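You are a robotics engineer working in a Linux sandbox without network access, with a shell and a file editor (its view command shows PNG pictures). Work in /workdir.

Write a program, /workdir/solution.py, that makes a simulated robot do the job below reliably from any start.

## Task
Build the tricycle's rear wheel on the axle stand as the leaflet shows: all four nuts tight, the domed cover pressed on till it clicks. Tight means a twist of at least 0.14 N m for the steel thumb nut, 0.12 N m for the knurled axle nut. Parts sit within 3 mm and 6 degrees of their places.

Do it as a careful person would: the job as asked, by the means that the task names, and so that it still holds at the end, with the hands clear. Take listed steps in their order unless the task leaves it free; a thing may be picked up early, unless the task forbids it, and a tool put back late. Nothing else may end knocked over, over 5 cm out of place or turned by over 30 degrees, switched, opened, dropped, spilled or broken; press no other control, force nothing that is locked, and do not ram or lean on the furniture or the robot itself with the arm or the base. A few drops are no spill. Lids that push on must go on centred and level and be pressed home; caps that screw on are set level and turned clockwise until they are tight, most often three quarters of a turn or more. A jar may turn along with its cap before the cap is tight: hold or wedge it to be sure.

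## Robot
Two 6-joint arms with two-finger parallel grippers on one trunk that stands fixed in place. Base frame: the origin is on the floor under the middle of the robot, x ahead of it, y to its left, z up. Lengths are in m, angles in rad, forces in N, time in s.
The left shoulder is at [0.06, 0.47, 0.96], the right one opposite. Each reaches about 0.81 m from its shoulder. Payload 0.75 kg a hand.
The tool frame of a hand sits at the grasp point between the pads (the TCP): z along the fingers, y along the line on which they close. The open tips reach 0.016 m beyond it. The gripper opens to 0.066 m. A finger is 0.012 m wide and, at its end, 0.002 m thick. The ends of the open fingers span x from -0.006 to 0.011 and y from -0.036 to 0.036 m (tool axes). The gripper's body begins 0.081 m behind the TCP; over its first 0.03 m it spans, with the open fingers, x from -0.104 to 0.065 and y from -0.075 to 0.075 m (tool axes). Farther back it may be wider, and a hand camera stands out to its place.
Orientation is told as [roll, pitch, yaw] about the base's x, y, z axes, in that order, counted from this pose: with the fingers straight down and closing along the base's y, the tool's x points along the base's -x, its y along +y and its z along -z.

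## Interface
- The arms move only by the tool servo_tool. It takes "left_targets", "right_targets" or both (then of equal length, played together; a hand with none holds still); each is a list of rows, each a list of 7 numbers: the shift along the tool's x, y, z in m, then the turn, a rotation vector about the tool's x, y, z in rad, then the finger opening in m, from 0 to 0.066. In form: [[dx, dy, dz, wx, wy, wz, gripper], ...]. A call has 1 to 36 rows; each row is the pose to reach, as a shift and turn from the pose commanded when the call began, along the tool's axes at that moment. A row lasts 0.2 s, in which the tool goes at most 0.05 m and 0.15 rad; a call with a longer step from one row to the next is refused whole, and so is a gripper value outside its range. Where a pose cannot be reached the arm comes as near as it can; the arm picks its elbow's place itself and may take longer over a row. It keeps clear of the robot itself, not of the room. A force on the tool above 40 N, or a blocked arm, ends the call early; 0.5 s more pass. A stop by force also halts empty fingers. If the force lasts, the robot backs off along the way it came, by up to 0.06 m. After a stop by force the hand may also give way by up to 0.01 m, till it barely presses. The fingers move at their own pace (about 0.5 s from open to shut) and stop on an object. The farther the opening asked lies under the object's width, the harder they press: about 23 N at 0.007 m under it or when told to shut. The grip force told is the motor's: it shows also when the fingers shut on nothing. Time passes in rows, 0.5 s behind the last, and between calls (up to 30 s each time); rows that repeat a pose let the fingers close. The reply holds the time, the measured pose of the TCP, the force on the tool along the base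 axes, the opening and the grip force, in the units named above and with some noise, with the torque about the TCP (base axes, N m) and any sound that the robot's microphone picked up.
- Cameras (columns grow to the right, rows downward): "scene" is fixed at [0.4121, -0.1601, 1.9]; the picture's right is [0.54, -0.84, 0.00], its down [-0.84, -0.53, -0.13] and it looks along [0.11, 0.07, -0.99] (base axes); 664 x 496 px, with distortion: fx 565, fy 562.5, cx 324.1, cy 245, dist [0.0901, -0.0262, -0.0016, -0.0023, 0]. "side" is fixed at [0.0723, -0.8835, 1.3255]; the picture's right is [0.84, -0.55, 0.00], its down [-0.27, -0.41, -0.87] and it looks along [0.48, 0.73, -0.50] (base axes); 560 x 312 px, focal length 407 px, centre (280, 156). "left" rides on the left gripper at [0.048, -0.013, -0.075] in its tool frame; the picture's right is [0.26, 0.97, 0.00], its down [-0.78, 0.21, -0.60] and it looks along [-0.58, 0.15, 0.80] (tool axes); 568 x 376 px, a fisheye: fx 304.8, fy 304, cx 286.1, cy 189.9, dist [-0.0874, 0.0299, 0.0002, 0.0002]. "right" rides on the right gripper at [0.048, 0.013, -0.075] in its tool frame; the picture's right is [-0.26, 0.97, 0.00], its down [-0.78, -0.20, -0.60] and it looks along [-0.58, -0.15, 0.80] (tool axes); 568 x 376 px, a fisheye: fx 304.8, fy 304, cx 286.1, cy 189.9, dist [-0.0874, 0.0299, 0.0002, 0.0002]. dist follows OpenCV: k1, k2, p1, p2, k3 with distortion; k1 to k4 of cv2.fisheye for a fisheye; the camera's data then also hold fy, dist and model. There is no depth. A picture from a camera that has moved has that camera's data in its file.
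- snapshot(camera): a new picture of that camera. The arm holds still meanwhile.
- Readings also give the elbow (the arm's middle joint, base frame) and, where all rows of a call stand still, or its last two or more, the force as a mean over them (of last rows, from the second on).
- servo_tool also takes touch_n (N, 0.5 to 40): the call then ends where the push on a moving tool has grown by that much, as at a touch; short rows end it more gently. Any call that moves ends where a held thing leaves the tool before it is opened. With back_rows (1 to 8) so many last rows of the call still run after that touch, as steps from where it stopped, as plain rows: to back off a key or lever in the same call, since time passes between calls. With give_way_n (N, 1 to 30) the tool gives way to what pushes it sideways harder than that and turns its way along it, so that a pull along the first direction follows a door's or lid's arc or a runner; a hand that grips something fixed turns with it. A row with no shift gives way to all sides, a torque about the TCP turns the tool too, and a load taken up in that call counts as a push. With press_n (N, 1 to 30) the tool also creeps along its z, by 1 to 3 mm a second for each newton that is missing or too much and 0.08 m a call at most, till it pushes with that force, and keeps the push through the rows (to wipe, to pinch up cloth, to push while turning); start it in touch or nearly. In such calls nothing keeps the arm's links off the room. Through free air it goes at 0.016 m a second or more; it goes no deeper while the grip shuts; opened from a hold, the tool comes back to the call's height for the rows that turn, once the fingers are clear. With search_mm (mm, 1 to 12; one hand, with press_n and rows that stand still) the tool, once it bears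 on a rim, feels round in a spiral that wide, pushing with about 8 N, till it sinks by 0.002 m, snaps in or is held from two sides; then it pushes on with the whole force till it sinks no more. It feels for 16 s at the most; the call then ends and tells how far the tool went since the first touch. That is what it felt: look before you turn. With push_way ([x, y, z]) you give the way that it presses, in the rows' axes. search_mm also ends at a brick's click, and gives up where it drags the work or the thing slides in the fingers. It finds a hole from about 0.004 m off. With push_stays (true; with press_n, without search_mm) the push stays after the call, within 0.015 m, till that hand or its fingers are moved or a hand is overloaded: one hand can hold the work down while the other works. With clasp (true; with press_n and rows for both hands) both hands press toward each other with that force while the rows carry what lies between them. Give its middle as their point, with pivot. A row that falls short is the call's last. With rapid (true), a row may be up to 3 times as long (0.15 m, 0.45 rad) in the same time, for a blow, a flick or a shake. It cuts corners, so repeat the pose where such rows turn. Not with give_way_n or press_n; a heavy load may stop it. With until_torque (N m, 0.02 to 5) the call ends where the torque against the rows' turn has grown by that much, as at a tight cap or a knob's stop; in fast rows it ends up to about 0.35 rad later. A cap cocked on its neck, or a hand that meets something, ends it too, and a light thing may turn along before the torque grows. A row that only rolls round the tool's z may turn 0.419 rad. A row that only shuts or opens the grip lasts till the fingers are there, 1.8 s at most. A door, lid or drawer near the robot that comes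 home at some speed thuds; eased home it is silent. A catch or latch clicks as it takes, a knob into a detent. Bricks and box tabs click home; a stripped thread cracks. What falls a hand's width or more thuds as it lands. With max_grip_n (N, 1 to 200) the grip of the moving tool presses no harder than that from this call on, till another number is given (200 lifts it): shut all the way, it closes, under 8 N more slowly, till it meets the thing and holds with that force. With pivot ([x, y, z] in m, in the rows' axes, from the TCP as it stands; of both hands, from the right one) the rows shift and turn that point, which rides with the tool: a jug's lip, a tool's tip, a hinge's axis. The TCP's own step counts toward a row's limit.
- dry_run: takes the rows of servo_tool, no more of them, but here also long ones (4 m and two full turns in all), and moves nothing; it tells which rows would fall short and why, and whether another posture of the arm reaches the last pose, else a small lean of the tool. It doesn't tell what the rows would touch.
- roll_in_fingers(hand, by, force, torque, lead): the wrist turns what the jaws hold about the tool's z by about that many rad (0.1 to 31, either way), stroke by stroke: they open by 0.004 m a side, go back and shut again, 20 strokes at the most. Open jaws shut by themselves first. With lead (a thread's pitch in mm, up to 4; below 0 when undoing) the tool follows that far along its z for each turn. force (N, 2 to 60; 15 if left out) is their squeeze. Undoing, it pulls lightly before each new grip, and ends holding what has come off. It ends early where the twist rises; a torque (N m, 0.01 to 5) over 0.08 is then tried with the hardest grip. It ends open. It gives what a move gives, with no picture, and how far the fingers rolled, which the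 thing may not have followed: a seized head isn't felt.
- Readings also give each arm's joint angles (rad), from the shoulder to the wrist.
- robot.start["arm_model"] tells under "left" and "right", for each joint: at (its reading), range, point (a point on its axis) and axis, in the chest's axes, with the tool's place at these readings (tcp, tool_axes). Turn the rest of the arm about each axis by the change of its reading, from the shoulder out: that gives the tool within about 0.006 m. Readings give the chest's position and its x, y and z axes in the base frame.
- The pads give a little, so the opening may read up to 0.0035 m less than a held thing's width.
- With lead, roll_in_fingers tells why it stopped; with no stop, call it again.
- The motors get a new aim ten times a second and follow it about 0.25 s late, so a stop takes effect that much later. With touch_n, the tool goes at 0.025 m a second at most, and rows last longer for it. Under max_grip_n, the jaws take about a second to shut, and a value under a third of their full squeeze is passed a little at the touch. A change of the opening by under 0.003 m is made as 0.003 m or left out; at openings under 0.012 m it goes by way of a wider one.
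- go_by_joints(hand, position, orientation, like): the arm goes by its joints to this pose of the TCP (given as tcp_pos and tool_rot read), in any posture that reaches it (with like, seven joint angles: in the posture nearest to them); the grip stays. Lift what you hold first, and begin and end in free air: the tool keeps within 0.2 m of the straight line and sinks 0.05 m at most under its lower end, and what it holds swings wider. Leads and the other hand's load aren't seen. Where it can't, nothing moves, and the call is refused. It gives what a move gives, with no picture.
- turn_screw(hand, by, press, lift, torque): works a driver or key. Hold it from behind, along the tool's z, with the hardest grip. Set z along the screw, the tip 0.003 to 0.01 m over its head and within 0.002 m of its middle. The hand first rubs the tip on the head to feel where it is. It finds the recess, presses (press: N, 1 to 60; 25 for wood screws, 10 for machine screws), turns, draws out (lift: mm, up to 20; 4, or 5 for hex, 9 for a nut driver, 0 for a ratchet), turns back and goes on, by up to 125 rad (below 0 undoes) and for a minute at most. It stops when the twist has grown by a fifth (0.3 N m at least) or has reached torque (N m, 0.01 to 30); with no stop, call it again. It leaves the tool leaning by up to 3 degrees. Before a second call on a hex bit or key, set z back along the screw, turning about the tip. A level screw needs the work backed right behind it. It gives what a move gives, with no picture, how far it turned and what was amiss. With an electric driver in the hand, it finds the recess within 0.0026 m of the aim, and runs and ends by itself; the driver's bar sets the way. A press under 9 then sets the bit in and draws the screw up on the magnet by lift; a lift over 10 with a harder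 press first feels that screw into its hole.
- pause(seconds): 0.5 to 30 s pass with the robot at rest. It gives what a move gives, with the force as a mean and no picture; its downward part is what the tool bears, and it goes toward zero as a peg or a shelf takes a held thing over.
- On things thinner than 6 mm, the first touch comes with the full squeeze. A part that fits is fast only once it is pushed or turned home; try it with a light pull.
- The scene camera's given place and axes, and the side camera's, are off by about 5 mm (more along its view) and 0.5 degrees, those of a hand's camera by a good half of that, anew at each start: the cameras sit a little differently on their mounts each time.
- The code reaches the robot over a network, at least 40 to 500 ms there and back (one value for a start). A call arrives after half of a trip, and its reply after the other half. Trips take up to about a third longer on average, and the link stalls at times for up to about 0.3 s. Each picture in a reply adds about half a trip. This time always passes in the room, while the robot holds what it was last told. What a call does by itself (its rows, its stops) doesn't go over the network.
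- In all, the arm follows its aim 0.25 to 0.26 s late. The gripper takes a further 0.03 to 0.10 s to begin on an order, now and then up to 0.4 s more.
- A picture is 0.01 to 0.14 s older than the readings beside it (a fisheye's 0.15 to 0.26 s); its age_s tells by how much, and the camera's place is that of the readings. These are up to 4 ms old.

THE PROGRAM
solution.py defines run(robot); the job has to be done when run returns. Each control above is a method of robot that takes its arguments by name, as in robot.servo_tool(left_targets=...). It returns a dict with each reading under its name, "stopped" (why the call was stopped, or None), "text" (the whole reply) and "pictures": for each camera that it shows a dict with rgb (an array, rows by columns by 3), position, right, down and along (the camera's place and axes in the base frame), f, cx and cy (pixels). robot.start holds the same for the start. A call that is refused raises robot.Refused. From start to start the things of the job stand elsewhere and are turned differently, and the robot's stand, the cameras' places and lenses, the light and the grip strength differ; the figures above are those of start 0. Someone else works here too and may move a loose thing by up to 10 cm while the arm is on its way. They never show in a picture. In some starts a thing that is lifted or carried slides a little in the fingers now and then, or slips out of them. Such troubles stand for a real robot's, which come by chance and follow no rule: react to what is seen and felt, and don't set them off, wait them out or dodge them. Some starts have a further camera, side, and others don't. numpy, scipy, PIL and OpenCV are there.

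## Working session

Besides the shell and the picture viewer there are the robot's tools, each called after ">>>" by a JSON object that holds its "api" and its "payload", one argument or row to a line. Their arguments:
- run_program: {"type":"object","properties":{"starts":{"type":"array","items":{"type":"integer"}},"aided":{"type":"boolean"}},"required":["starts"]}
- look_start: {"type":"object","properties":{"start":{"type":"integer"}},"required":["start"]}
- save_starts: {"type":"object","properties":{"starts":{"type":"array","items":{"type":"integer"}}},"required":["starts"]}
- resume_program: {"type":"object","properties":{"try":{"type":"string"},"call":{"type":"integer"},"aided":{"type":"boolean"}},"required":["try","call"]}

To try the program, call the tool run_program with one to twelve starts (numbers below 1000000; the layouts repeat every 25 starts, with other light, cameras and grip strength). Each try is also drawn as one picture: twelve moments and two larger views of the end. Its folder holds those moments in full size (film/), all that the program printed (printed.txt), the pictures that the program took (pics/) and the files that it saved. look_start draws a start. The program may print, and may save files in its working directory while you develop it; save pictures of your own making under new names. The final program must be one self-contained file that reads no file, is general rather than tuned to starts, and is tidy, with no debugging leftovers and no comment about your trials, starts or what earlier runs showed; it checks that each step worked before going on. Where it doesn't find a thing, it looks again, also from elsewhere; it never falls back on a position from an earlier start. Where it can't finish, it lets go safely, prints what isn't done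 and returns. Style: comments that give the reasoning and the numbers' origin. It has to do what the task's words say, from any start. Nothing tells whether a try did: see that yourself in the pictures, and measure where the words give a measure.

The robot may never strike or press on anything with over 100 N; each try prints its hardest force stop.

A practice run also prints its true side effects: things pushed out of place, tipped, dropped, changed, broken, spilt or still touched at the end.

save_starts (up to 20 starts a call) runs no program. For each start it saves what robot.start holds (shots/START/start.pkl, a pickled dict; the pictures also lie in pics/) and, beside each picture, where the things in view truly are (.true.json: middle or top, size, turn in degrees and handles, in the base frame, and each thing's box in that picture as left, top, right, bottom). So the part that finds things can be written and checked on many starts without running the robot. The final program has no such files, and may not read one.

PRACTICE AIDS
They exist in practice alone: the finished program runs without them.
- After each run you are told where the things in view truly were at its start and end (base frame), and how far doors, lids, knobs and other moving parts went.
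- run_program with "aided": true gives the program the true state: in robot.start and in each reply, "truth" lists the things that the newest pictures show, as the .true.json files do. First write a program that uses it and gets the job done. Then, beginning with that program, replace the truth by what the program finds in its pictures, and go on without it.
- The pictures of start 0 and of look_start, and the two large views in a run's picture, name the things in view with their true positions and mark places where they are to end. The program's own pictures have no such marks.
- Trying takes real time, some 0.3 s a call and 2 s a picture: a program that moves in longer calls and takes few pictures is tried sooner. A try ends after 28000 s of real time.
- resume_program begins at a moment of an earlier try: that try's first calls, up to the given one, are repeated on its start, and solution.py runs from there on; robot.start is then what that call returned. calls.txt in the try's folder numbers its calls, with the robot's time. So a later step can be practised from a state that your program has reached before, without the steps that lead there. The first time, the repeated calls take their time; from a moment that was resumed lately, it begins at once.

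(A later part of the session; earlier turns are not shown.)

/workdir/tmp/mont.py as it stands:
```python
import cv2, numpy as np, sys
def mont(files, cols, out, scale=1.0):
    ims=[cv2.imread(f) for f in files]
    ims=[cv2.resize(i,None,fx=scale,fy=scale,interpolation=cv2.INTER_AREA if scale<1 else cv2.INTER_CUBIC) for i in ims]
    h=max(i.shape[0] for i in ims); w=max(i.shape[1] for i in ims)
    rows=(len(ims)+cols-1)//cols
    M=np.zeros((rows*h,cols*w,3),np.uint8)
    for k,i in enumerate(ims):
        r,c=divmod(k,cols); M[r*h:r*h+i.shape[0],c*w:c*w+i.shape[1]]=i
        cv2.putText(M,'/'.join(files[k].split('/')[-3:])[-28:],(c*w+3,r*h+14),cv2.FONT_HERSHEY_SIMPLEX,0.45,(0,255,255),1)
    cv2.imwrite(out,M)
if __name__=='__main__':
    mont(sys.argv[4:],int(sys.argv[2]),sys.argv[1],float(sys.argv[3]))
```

```bash
cd /workdir; python3 tmp/mont.py tmp/m1.png 3 1 shots/{7,8,9,10,11,12,13,14,15}/pics/000_scene.png; python3 tmp/mont.py tmp/m2.png 3 1 shots/{16,17,18,19,20,21,22,23,24}/pics/000_scene.png; cat shots/4/pics/000_scene.true.json
```

```text
{"time_s": 0.0, "things": [{"name": "black axle collar", "centre": [0.43, 0.123, 0.755], "size": [0.022, 0.021, 0.012], "yaw": -93.0, "tilt": 0, "foot_top_z": [0.749, 0.761], "box": [205, 378, 219, 393]}, {"name": "studded wheel disc", "centre": [0.555, -0.47, 0.765], "size": [0.146, 0.144, 0.032], "yaw": -163.0, "tilt": 0, "foot_top_z": [0.749, 0.781], "box": [271, 135, 334, 181]}, {"name": "solid tyre", "centre": [0.505, -0.025, 0.76], "size": [0.172, 0.169, 0.022], "yaw": -90.0, "tilt": 0, "foot_top_z": [0.749, 0.771], "box": [174, 268, 253, 347]}, {"name": "drilled wheel disc", "centre": [0.318, -0.626, 0.757], "size": [0.146, 0.144, 0.016], "yaw": -8.0, "tilt": 0, "foot_top_z": [0.749, 0.765], "box": [391, 122, 455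, 166]}, {"name": "nylon wheel bush", "centre": [0.483, 0.107, 0.758], "size": [0.026, 0.025, 0.018], "yaw": -98.0, "tilt": 0, "foot_top_z": [0.749, 0.767], "box": [183, 357, 199, 372]}, {"name": "thick axle washer", "centre": [0.34, -0.02, 0.759], "size": [0.04, 0.038, 0.005], "yaw": -90.0, "tilt": 0, "foot_top_z": [0.757, 0.762], "box": [290, 330, 306, 350]}, {"name": "steel thumb nut", "centre": [0.309, -0.294, 0.759], "size": [0.02, 0.02, 0.02], "yaw": 69.0, "tilt": 0, "foot_top_z": [0.749, 0.769], "box": [365, 236, 375, 249]}, {"name": "steel thumb nut", "centre": [0.421, -0.387, 0.759], "size": [0.02, 0.02, 0.02], "yaw": -39.0, "tilt": 0, "foot_top_z": [0.749, 0.769], "box": [335, 190, 344, 202]}, {"name": "steel thumb nut", "centre": [0.424, -0.451, 0.759], "size": [0.02, 0.02, 0.02], "yaw": 61.0, "tilt": 0, "foot_top_z": [0.749, 0.769], "box": [346, 172, 355, 183]}, {"name": "knurled axle nut", "centre": [0.282, -0.107, 0.751], "size": [0.022, 0.022, 0.012], "yaw": -70.0, "tilt": 36, "foot_top_z": [0.737, 0.764], "box": [338, 312, 350, 324]}, {"name": "domed axle cover", "centre": [0.627, -0.273, 0.755], "size": [0.038, 0.038, 0.021], "yaw": -25.0, "tilt": 16, "foot_top_z": [0.738, 0.772], "box": [224, 195, 242, 212]}, {"name": "wheel board", "centre": [0.45, -0.25, 0.752], "size": [0.78, 0.32, 0.025], "yaw": -90.0, "tilt": 0, "foot_top_z": [0.74, 0.765], "box": [123, 109, 425, 409]}, {"name": "axle stand", "centre": [0.49, -0.25, 0.795], "size": [0.13, 0.1, 0.093], "yaw": -90.0, "tilt": 0, "foot_top_z": [0.749, 0.842], "box": [276, 200, 317, 245]}]}
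```

View /workdir/tmp/m1.png

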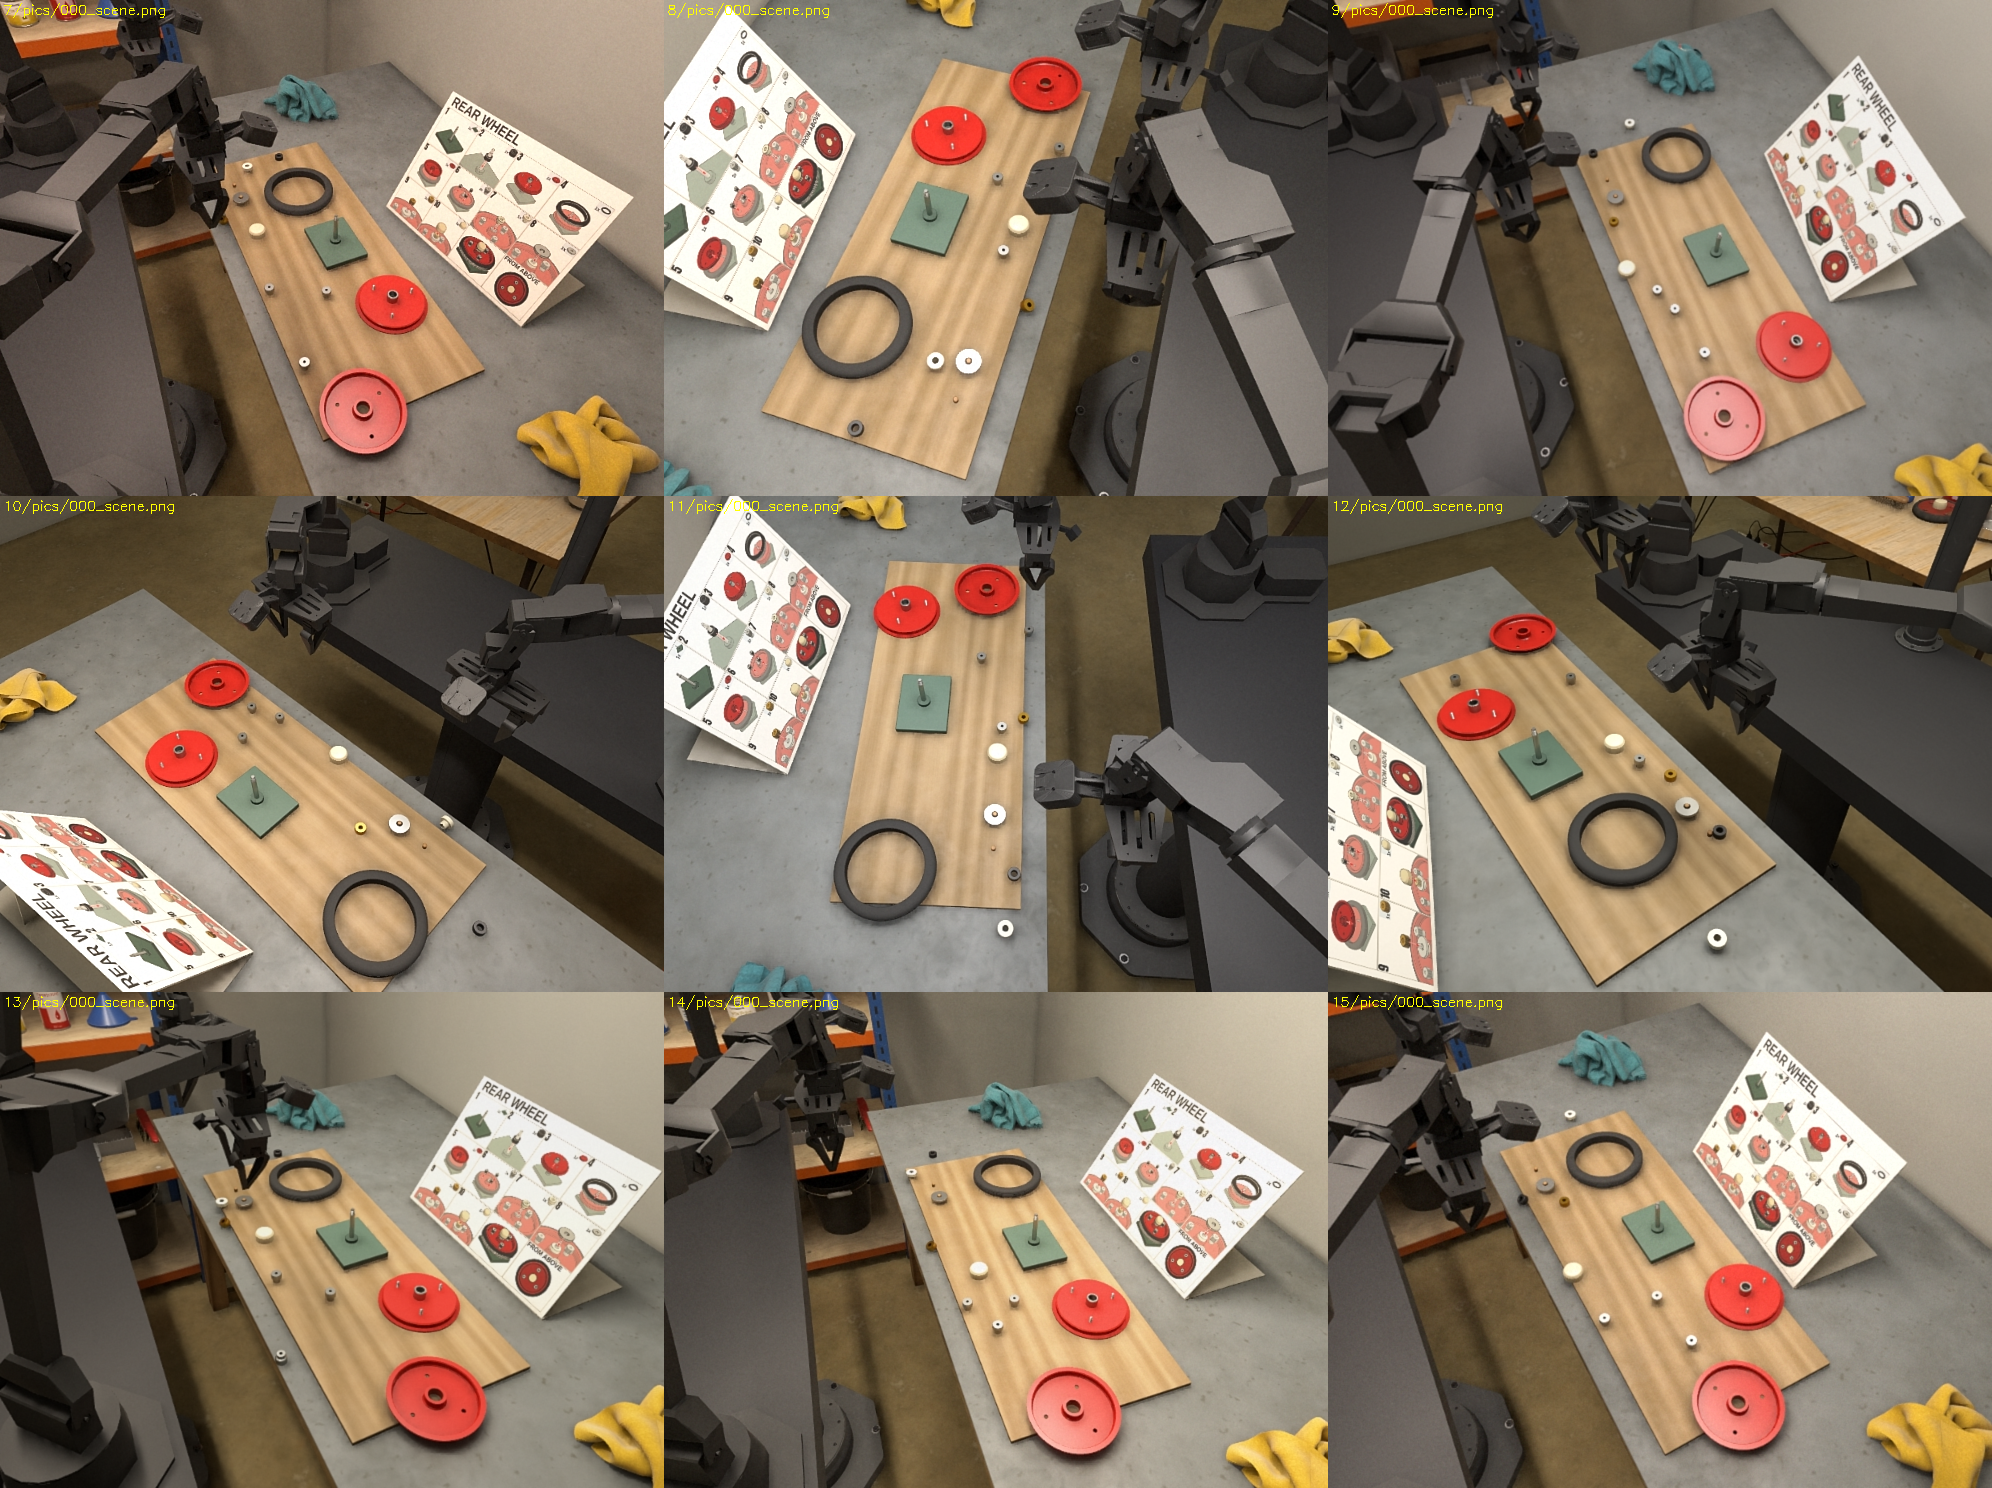

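View /workdir/tmp/m2.png

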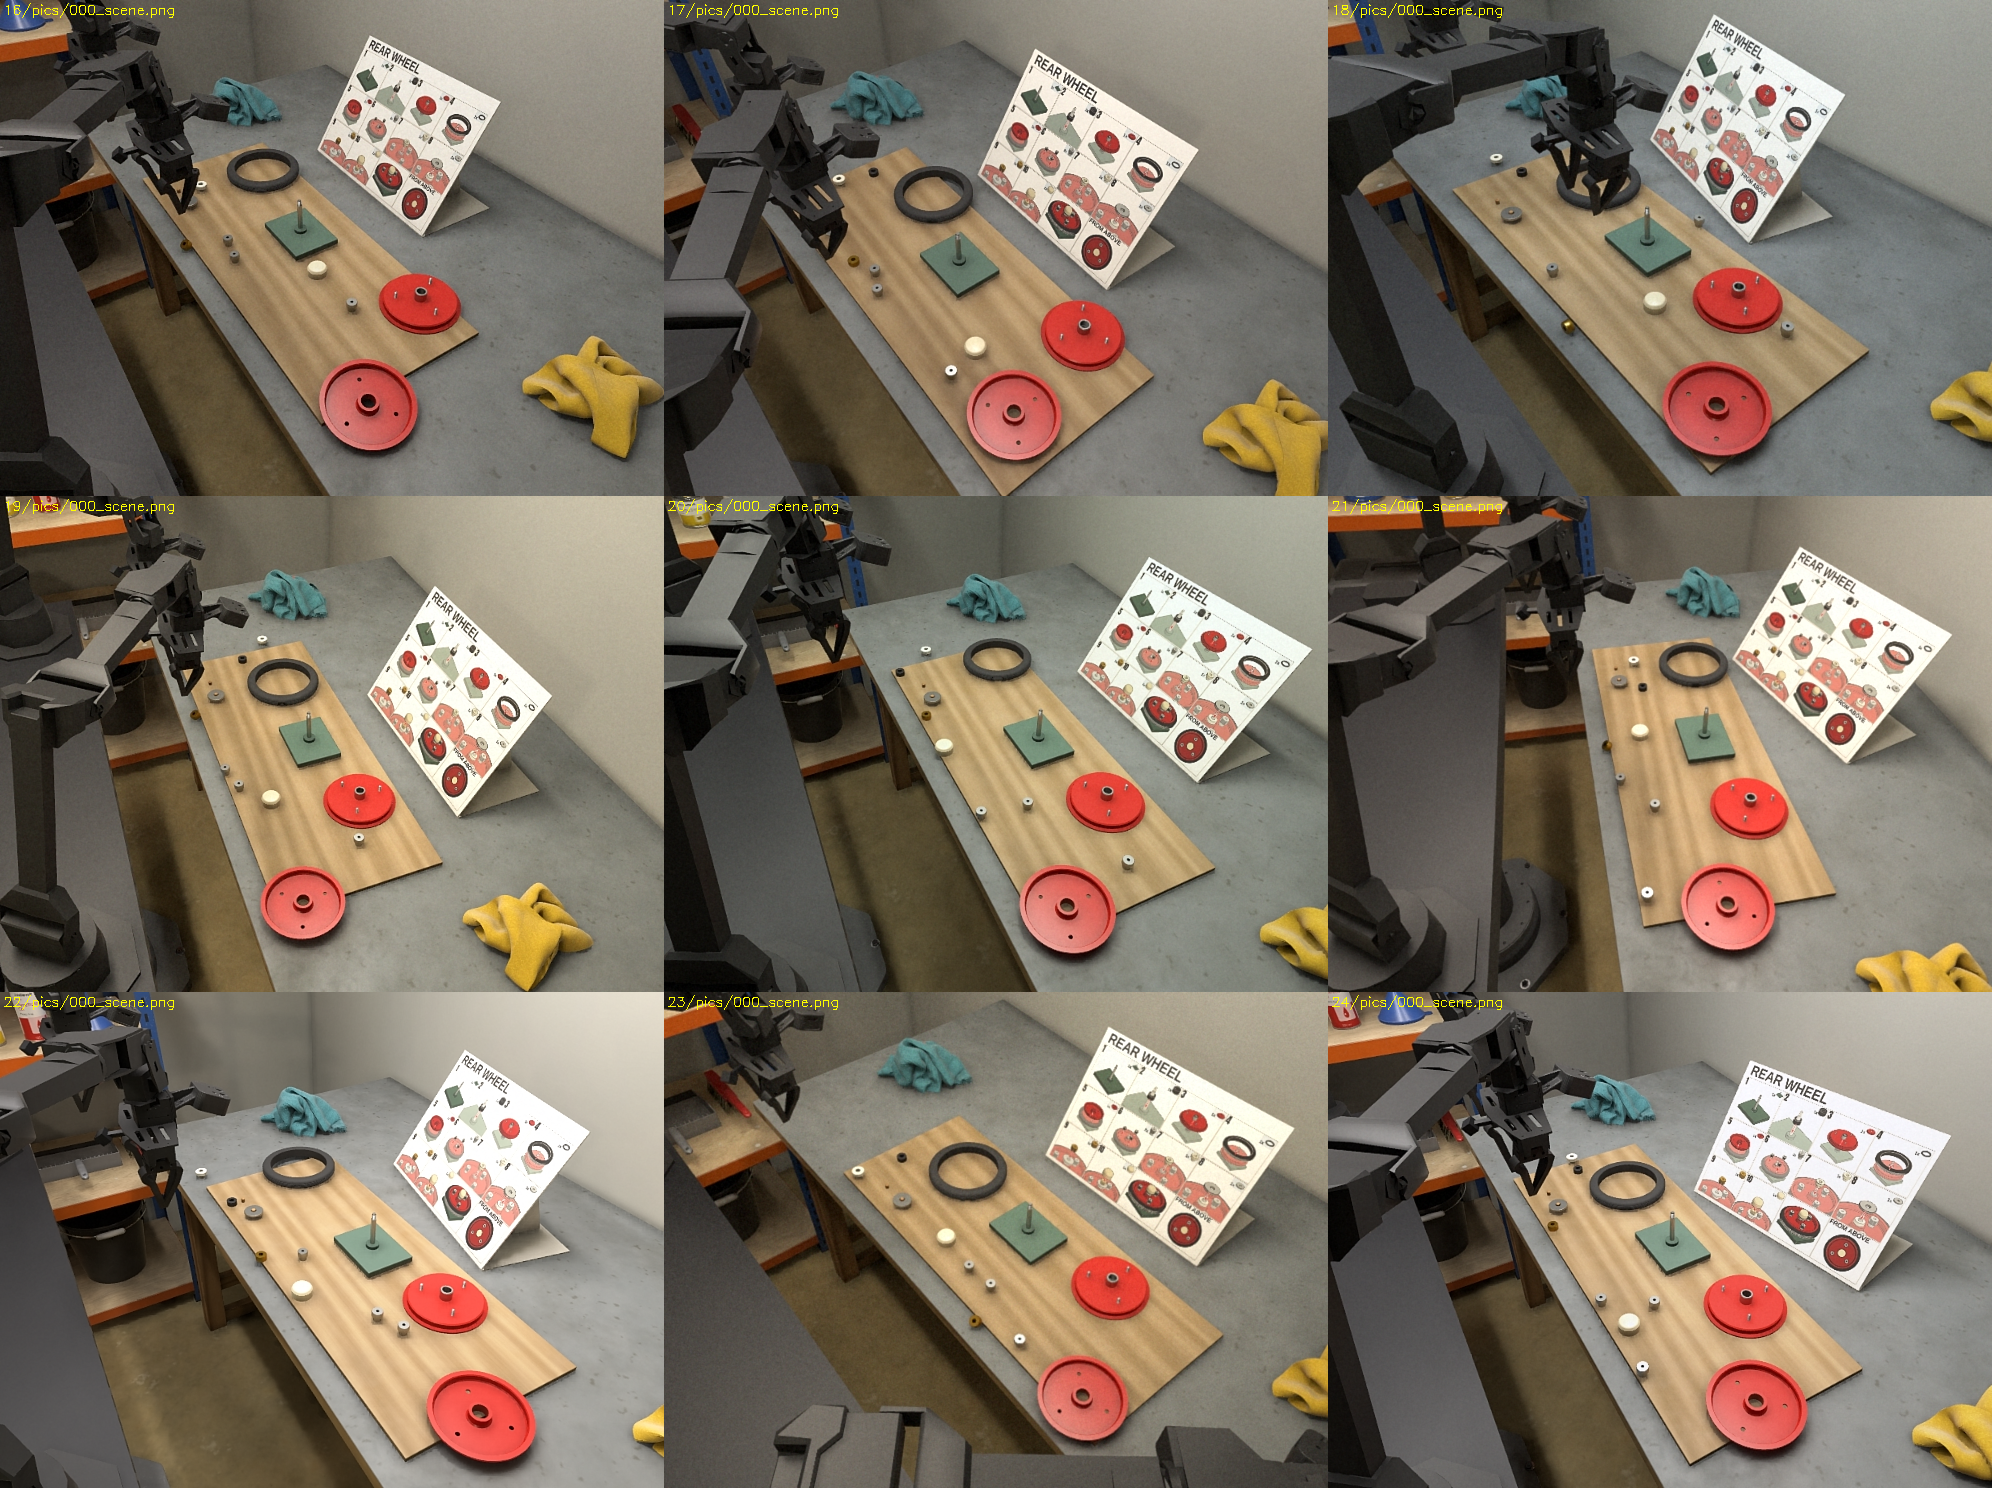

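View /workdir/runs/003_start4/pics/000_scene.png

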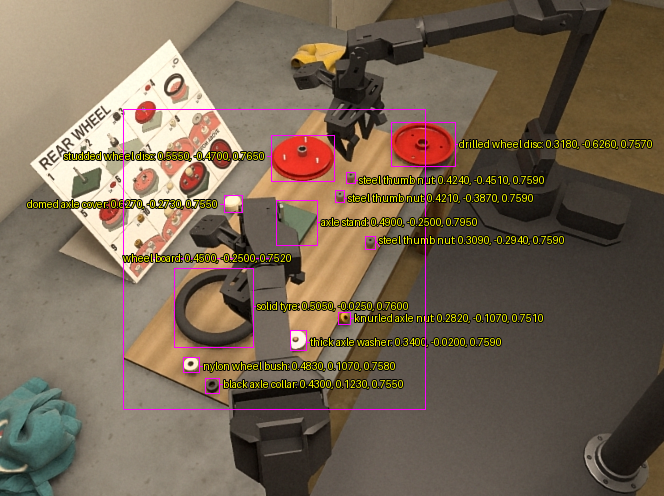

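```bash
cd /workdir; cat > solution.py <<'E'
import numpy as np, time, os, sys, pickle
from scipy.spatial.transform import Rotation as Rot
R0=np.diag([-1.,1,-1])
def rot_of(rpy): return Rot.from_euler('xyz',rpy).as_matrix()@R0
class Arm:
    def __init__(s,robot,side):
        s.r=robot; s.side=side; s.upd(robot.start); s.cp=s.p.copy(); s.cR=s.R.copy(); s.g=0.066
    def upd(s,rep):
        s.rep=rep; s.p=np.array(rep[s.side+'_tcp_pos']); s.R=rot_of(rep[s.side+'_tool_rot'])
    def move(s,p,R,g=None,step=0.03,hold=2,**kw):
        if g is not None: s.g=g
        d=s.cR.T@(np.array(p)-s.cp); w=Rot.from_matrix(s.cR.T@R).as_rotvec()
        n=int(max(1,np.ceil(np.linalg.norm(d)/step),np.ceil(np.linalg.norm(w)/0.12)))
        rows=[list(d*k/n)+list(w*k/n)+[s.g] for k in range(1,n+1)]
        rows+=[rows[-1]]*hold
        t=time.time()
        rep=s.r.servo_tool(**{s.side+'_targets':[[float(x) for x in r] for r in rows]},**kw)
        s.upd(rep); s.cp=np.array(p,float); s.cR=R
        print('move',s.side,np.round(p,4),'err mm',np.round((s.p-s.cp)*1e3,1),'rot err deg',np.round(np.degrees(Rot.from_matrix(s.R@R.T).as_rotvec()),2),'stop',rep['stopped'],'t',rep['t'],'real',round(time.time()-t,2),'pics',list(rep.get('pictures',{})),'F',rep[s.side+'_ft_force'])
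        return rep
def run(robot):
    print(os.getcwd(), sys.version, [a for a in dir(robot) if not a.startswith('_')])
    tr=robot.start['truth']; print(tr)
    L=Arm(robot,'left'); R=Arm(robot,'right')
    rep=L.move([0.40,0.3,1.0],R0)
    print(rep['text']); print(list(rep))
    shots=[]
    def snap(a,tag):
        t=time.time(); rep=robot.snapshot(camera=a.side); print(tag,'snap',time.time()-t,list(rep),rep['text'][:300] if len(shots)==0 else '')
        shots.append((tag,rep))
    down=rot_of([0,0.64,0])
    print(down)
    for a,tag,p in [(L,'collar',[0.509,0.331,0.746]),(L,'bush',[0.531,0.243,0.758]),(L,'tyre',[0.671,0.221,0.76]),(L,'washer',[0.49,0.13,0.759]),(L,'kn',[0.479,0.049,0.755]),(L,'cover',[0.452,-0.031,0.759])]:
        a.move(np.array(p)+[-0.03,0,0.05],R0); snap(a,tag)
    L.move([0.35,0.35,1.0],R0)
    for a,tag,p in [(R,'tn',[0.476,-0.13,0.759]),(R,'stand',[0.61,-0.1,0.82]),(R,'stud',[0.68,-0.311,0.79]),(R,'drill',[0.51,-0.495,0.78])]:
        a.move(np.array(p)+[-0.03,0,0.05],R0); snap(a,tag)
    # leaflet
    R.move([0.55,-0.1,1.0],R0)
    for y in (-0.2,0.0):
        for z in (1.0,0.9):
            R.move([0.74,y,z],rot_of([0,-0.3,0])); snap(R,'leaf')
    R.move([0.5,-0.3,1.0],R0)
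    pickle.dump(shots,open('shots.pkl','wb'))
E
```

```text
(no output)
```

>>> {"api": "run_program", "payload": {
  "starts": [0],
  "aided": true
}}

```text
start 0: the program ran to its end; ended at 47 s after 32 calls; force stops 0; side effects: none; picture: runs/004_start0/film.png
truly, at the start (base frame, m): black axle collar middle [0.509, 0.331, 0.746], turned 153.0 degrees; studded wheel disc middle [0.706, -0.311, 0.765], turned 179.0 degrees; solid tyre middle [0.671, 0.221, 0.76], turned -178.0 degrees; drilled wheel disc middle [0.532, -0.495, 0.756], turned -87.0 degrees; nylon wheel bush middle [0.531, 0.243, 0.758], turned -22.0 degrees; thick axle washer middle [0.49, 0.13, 0.759], turned -90.0 degrees; steel thumb nut middle [0.476, -0.13, 0.759], turned -173.0 degrees; steel thumb nut middle [0.473, -0.091, 0.759], turned -1.0 degrees; steel thumb nut middle [0.536, -0.304, 0.759], turned 66.0 degrees; knurled axle nut middle [0.479, 0.049, 0.755], turned 79.0 degrees; domed axle cover middle [0.452, -0.031, 0.759], turned 21.0 degrees
truly, at the end (base frame, m): black axle collar middle [0.509, 0.331, 0.746], turned 153.0 degrees; studded wheel disc middle [0.706, -0.311, 0.765], turned 179.0 degrees; solid tyre middle [0.671, 0.221, 0.76], turned -178.0 degrees; drilled wheel disc middle [0.532, -0.495, 0.756], turned -87.0 degrees; nylon wheel bush middle [0.531, 0.243, 0.758], turned -22.0 degrees; thick axle washer middle [0.49, 0.13, 0.759], turned -90.0 degrees; steel thumb nut middle [0.476, -0.13, 0.759], turned -173.0 degrees; steel thumb nut middle [0.473, -0.091, 0.759], turned -1.0 degrees; steel thumb nut middle [0.536, -0.304, 0.759], turned 66.0 degrees; knurled axle nut middle [0.479, 0.049, 0.755], turned 79.0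 degrees; domed axle cover middle [0.452, -0.031, 0.759], turned 21.0 degrees
topped', 'text', 'taken', 'truth', 'pictures'] 
move left [ 0.422 -0.031  0.809] err mm [-33.7   4.    0.1] rot err deg [ 0.29 -0.   -0.4 ] stop None t 15.4 real 1.47 pics [] F [-4.9, 8.5, 0.7]
cover snap 1.6131000518798828 ['stopped', 'text', 'taken', 'truth', 'pictures'] 
move left [0.35 0.35 1.  ] err mm [-31.3   4.6  -0.4] rot err deg [-0.29 -0.11 -0.  ] stop None t 19.9 real 3.34 pics [] F [2.9, -1.3, 0.1]
move right [ 0.446 -0.13   0.809] err mm [-3.4 -0.4  1.1] rot err deg [-0.17  0.63  0.  ] stop None t 23.2 real 4.99 pics [] F [-3.3, -2.9, 1.5]
tn snap 1.673424243927002 ['stopped', 'text', 'taken', 'truth', 'pictures'] 
move right [ 0.58 -0.1   0.87] err mm [-44.2  -5.2 -18.4] rot err deg [0.52 0.12 0.11] stop None t 25.3 real 1.67 pics [] F [-1.1, -1.5, 0.8]
stand snap 2.09306263923645 ['stopped', 'text', 'taken', 'truth', 'pictures'] 
move right [ 0.65  -0.311  0.84 ] err mm [-49.   -7.4 -33.6] rot err deg [ 0.29  1.72 -0.23] stop None t 28.4 real 2.82 pics [] F [7.3, 2.4, -0.8]
stud snap 1.531188726425171 ['stopped', 'text', 'taken', 'truth', 'pictures'] 
move right [ 0.48  -0.495  0.83 ] err mm [-45.3  -2.8 -30.7] rot err deg [1.2  1.21 0.22] stop None t 31.6 real 2.06 pics [] F [4.0, -0.3, -1.6]
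drill snap 1.9472854137420654 ['stopped', 'text', 'taken', 'truth', 'pictures'] 
move right [ 0.55 -0.1   1.  ] err mm [-48.5 -17.2 -23.3] rot err deg [0.4  0.46 0.17] stop None t 35.7 real 2.66 pics [] F [-1.8, -1.7, -0.1]
move right [ 0.74 -0.2   1.  ] err mm [-228.8   76.5  -27. ] rot err deg [ 0.19 16.67  0.26] stop None t 36.6 real 0.79 pics [] F [-1.9, -0.8, 0.7]
leaf snap 1.9029855728149414 ['stopped', 'text', 'taken', 'truth', 'pictures'] 
move right [ 0.74 -0.2   0.9 ] err mm [-248.7   74.5  -34.6] rot err deg [-0.24 17.07  0.08] stop None t 38.9 real 1.37 pics [] F [8.0, 5.4, -0.6]
leaf snap 1.4594500064849854 ['stopped', 'text', 'taken', 'truth', 'pictures'] 
move right [0.74 0.   1.  ] err mm [-240.6  -71.5  -92.2] rot err deg [ 0.85 15.59  0.55] stop None t 40.5 real 1.11 pics [] F [-1.4, -1.7, -0.3]
leaf snap 1.380312204360962 ['stopped', 'text', 'taken', 'truth', 'pictures'] 
move right [0.74 0.   0.9 ] err mm [-271.   -73.1 -101.5] rot err deg [-0.13 16.67  0.1 ] stop None t 42.8 real 1.41 pics [] F [4.8, 4.6, -1.9]
leaf snap 1.9865546226501465 ['stopped', 'text', 'taken', 'truth', 'pictures'] 
move right [ 0.5 -0.3  1. ] err mm [-234.5  -66.9  -30.9] rot err deg [ 0.94 15.7   0.09] stop None t 47.0 real 4.15 pics [] F [2.7, 2.5, 0.3]
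```

```bash
cd /workdir; ls -R runs/004_start0 | head -70; cut -c1-700 runs/004_start0/printed.txt | head -50; cat runs/004_start0/calls.txt | cut -c1-200| head -20
```

```text
runs/004_start0:
calls.txt
film
film.png
pics
printed.txt
shots.pkl
solution.py

runs/004_start0/film:
00_0s.png
01_7s.png
02_7s.png
03_13s.png
04_20s.png
05_25s.png
06_25s.png
07_32s.png
08_37s.png
09_43s.png
10_43s.png
11_47s.png

runs/004_start0/pics:
000_left.json
000_left.png
000_right.json
000_right.png
000_scene.json
000_scene.png
000_side.json
000_side.png
003_left.json
003_left.png
006_left.json
006_left.png
008_left.json
008_left.png
010_left.json
010_left.png
013_left.json
013_left.png
015_left.json
015_left.png
019_right.json
019_right.png
022_right.json
022_right.png
024_right.json
024_right.png
027_right.json
027_right.png
031_right.json
031_right.png
033_right.json
033_right.png
035_right.json
035_right.png
038_right.json
038_right.png
/workdir/runs/004_start0 3.13.15 (main, Aug  5 2026, 12:25:43) [GCC 15.3.0] ['Refused', 'start']
[{'name': 'black axle collar', 'centre': [0.509, 0.331, 0.746], 'size': [0.022, 0.021, 0.012], 'yaw': 153.0, 'tilt': 0, 'foot_top_z': [0.74, 0.752]}, {'name': 'studded wheel disc', 'centre': [0.706, -0.311, 0.765], 'size': [0.146, 0.144, 0.032], 'yaw': 179.0, 'tilt': 0, 'foot_top_z': [0.749, 0.781]}, {'name': 'solid tyre', 'centre': [0.671, 0.221, 0.76], 'size': [0.172, 0.169, 0.022], 'yaw': -178.0, 'tilt': 0, 'foot_top_z': [0.749, 0.771]}, {'name': 'drilled wheel disc', 'centre': [0.532, -0.495, 0.756], 'size': [0.146, 0.144, 0.016], 'yaw': -87.0, 'tilt': 8, 'foot_top_z': [0.738, 0.774]}, {'name': 'nylon wheel bush', 'centre': [0.531, 0.243, 0.758], 'size': [0.026, 0.025, 0.018], 'yaw': -22
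move left [0.4 0.3 1. ] err mm [ 2.  -2.5 -2. ] rot err deg [0.11 0.69 0.17] stop None t 1.9 real 1.21 pics [] F [4.0, -2.0, 0.3]
t: 1.9
left_tcp_pos: [0.402, 0.2975, 0.998]
left_tool_rot: [0.002, 0.012, 0.003]
left_ft_force: [4.0, -2.0, 0.3]
left_mean force: [3.83, -2.44, 0.29]
left_torque: [0.02, -0.08, 0.06]
left_gripper_width: 0.066
left_gripper_force: 0.0
left_joint angles: [0.464, 0.105, 0.0, 1.649, 0.003, 1.4, 0.468]
left_elbow: [0.1409, 0.43, 1.252]
right_tcp_pos: [0.2728, -0.096, 1.0716]
right_tool_rot: [-0.022, 0.012, 0.002]
right_ft_force: [-1.8, -2.3, -1.4]
right_mean force: [-1.23, -2.38, -1.69]
right_torque: [0.04, 0.01, 0.0]
right_gripper_width: 0.066
right_gripper_force: 0.1
right_joint angles: [1.054, 0.272, 0.0, 1.171, 0.0, 1.724, 1.051]
right_elbow: [0.1278, -0.3498, 1.2329]
left joints allow a turn about the tool's z of: [3.491, -2.443]
chest position: [0.0001, -0.0001, 0.9599]
chest axes: [[1.0, 0.0, 0.0], [0.0, 1.0, 0.0], [0.0, 0.0, 1.0]]
['stopped', 'text', 't', 'left_tcp_pos', 'left_tool_rot', 'left_ft_force', 'left_mean force', 'left_torque', 'left_gripper_width', 'left_gripper_force', 'left_joint angles', 'left_elbow', 'right_tcp_pos', 'right_tool_rot', 'right_ft_force', 'right_mean force', 'right_torque', 'right_gripper_width', 'right_gripper_force', 'right_joint angles', 'right_elbow', "left joints allow a turn about the tool's z of", 'chest position', 'chest axes', 'truth', 'pictures']
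[[-0.80209576  0.         -0.59719544]
 [ 0.          1.          0.        ]
 [ 0.59719544  0.         -0.80209576]]
move left [0.479 0.331 0.796] err mm [-1.6 -2.5  3.2] rot err deg [-0.4   0.17 -0.11] stop None t 4.6 real 2.21 pics [] F [-2.0, 0.6, 0.6]
collar snap 1.747373342514038 ['stopped', 'text', 'taken', 'truth', 'pictures'] taken
move left [0.501 0.243 0.808] err mm [-1.2  0.8  0. ] rot err deg [-0.29  0.29 -0.17] stop None t 6.8 real 1.29 pics [] F [-4.9, 1.6, 0.2]
bush snap 1.7912826538085938 ['stopped', 'text', 'taken', 'truth', 'pictures'] 
move left [0.641 0.221 0.81 ] err mm [-27.9  -0.2  19.1] rot err deg [-1.2  -1.61  0.16] stop None t 8.6 real 1.4 pics [] F [-14.2, 5.5, 5.1]
tyre snap 1.3712682723999023 ['stopped', 'text', 'taken', 'truth', 'pictures'] 
move left [0.46  0.13  0.809] err mm [-29.4   6.1 -10.2] rot err deg [ 0.52  0.8  -0.29] stop None t 11.4 real 2.23 pics [] F [4.6, -4.5, -2.2]
washer snap 1.5327231884002686 ['stopped', 'text', 'taken', 'truth', 'pictures'] 
move left [0.449 0.049 0.805] err mm [-30.7   8.   -1.4] rot err deg [ 0.11  0.11 -0.29] stop None t 13.4 real 1.52 pics [] F [-4.3, 5.9, 1.0]
kn snap 1.9440741539001465 ['stopped', 'text', 'taken', 'truth', 'pictures'] 
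move left [ 0.422 -0.031  0.809] err mm [-33.7   4.    0.1] rot err deg [ 0.29 -0.   -0.4 ] stop None t 15.4 real 1.47 pics [] F [-4.9, 8.5, 0.7]
cover snap 1.6131000518798828 ['stopped', 'text', 'taken', 'truth', 'pictures'] 
move left [0.35 0.35 1.  ] err mm [-31.3   4.6  -0.4] rot err deg [-0.29 -0.11 -0.  ] stop None t 19.9 real 3.34 pics [] F [2.9, -1.3, 0.1]
move right [ 0.446 -0.13   0.809] err mm [-3.4 -0.4  1.1] rot err deg [-0.17  0.63  0.  ] stop None t 23.2 real 4.99 pics [] F [-3.3, -2.9, 1.5]
tn snap 1.673424243927002 ['stopped', 'text', 'taken', 'truth', 'pictures'] 
move right [ 0.58 -0.1   0.87] err mm [-44.2  -5.2 -18.4] rot err deg [0.52 0.12 0.11] stop None t 25.3 real 1.67 pics [] F [-1.1, -1.5, 0.8]
stand snap 2.09306263923645 ['stopped', 'text', 'taken', 'truth', 'pictures'] 
move right [ 0.65  -0.311  0.84 ] err mm [-49.   -7.4 -33.6] rot err deg [ 0.29  1.72 -0.23] stop None t 28.4 real 2.82 pics [] F [7.3, 2.4, -0.8]
stud snap 1.531188726425171 ['stopped', 'text', 'taken', 'truth', 'pictures'] 
move right [ 0.48  -0.495  0.83 ] err mm [-45.3  -2.8 -30.7] rot err deg [1.2  1.21 0.22] stop None t 31.6 real 2.06 pics [] F [4.0, -0.3, -1.6]
drill snap 1.9472854137420654 ['stopped', 'text', 'taken', 'truth', 'pictures'] 
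1 1.9 s servo_tool
2 4.6 s servo_tool
3 4.8 s snapshot
4 6.8 s servo_tool
5 7.0 s snapshot
6 8.6 s servo_tool
7 8.8 s snapshot
8 11.4 s servo_tool
9 11.6 s snapshot
10 13.4 s servo_tool
11 13.6 s snapshot
12 15.4 s servo_tool
13 15.7 s snapshot
14 19.9 s servo_tool
15 23.2 s servo_tool
16 23.4 s snapshot
17 25.3 s servo_tool
18 25.5 s snapshot
19 28.4 s servo_tool
20 28.6 s snapshot
```

View /workdir/runs/004_start0/film.png

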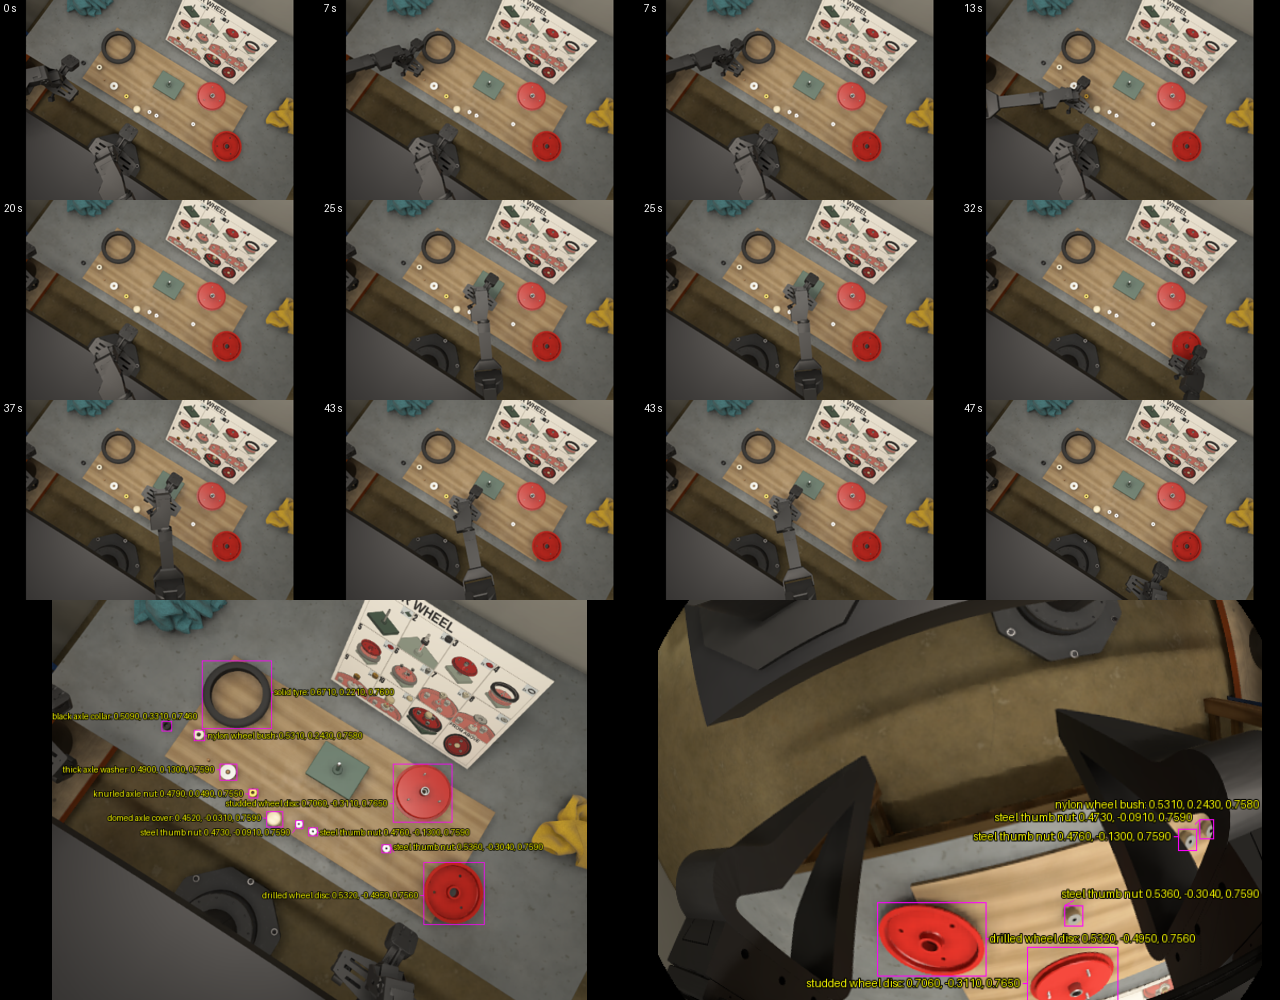

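```bash
cd /workdir; P=runs/004_start0/pics; python3 tmp/mont.py tmp/m1.png 3 1.15 $P/003_left.png $P/006_left.png $P/008_left.png $P/010_left.png $P/013_left.png $P/015_left.png $P/019_right.png $P/022_right.png $P/024_right.png $P/027_right.png $P/031_right.png $P/038_right.png
```

```text
(no output)
```

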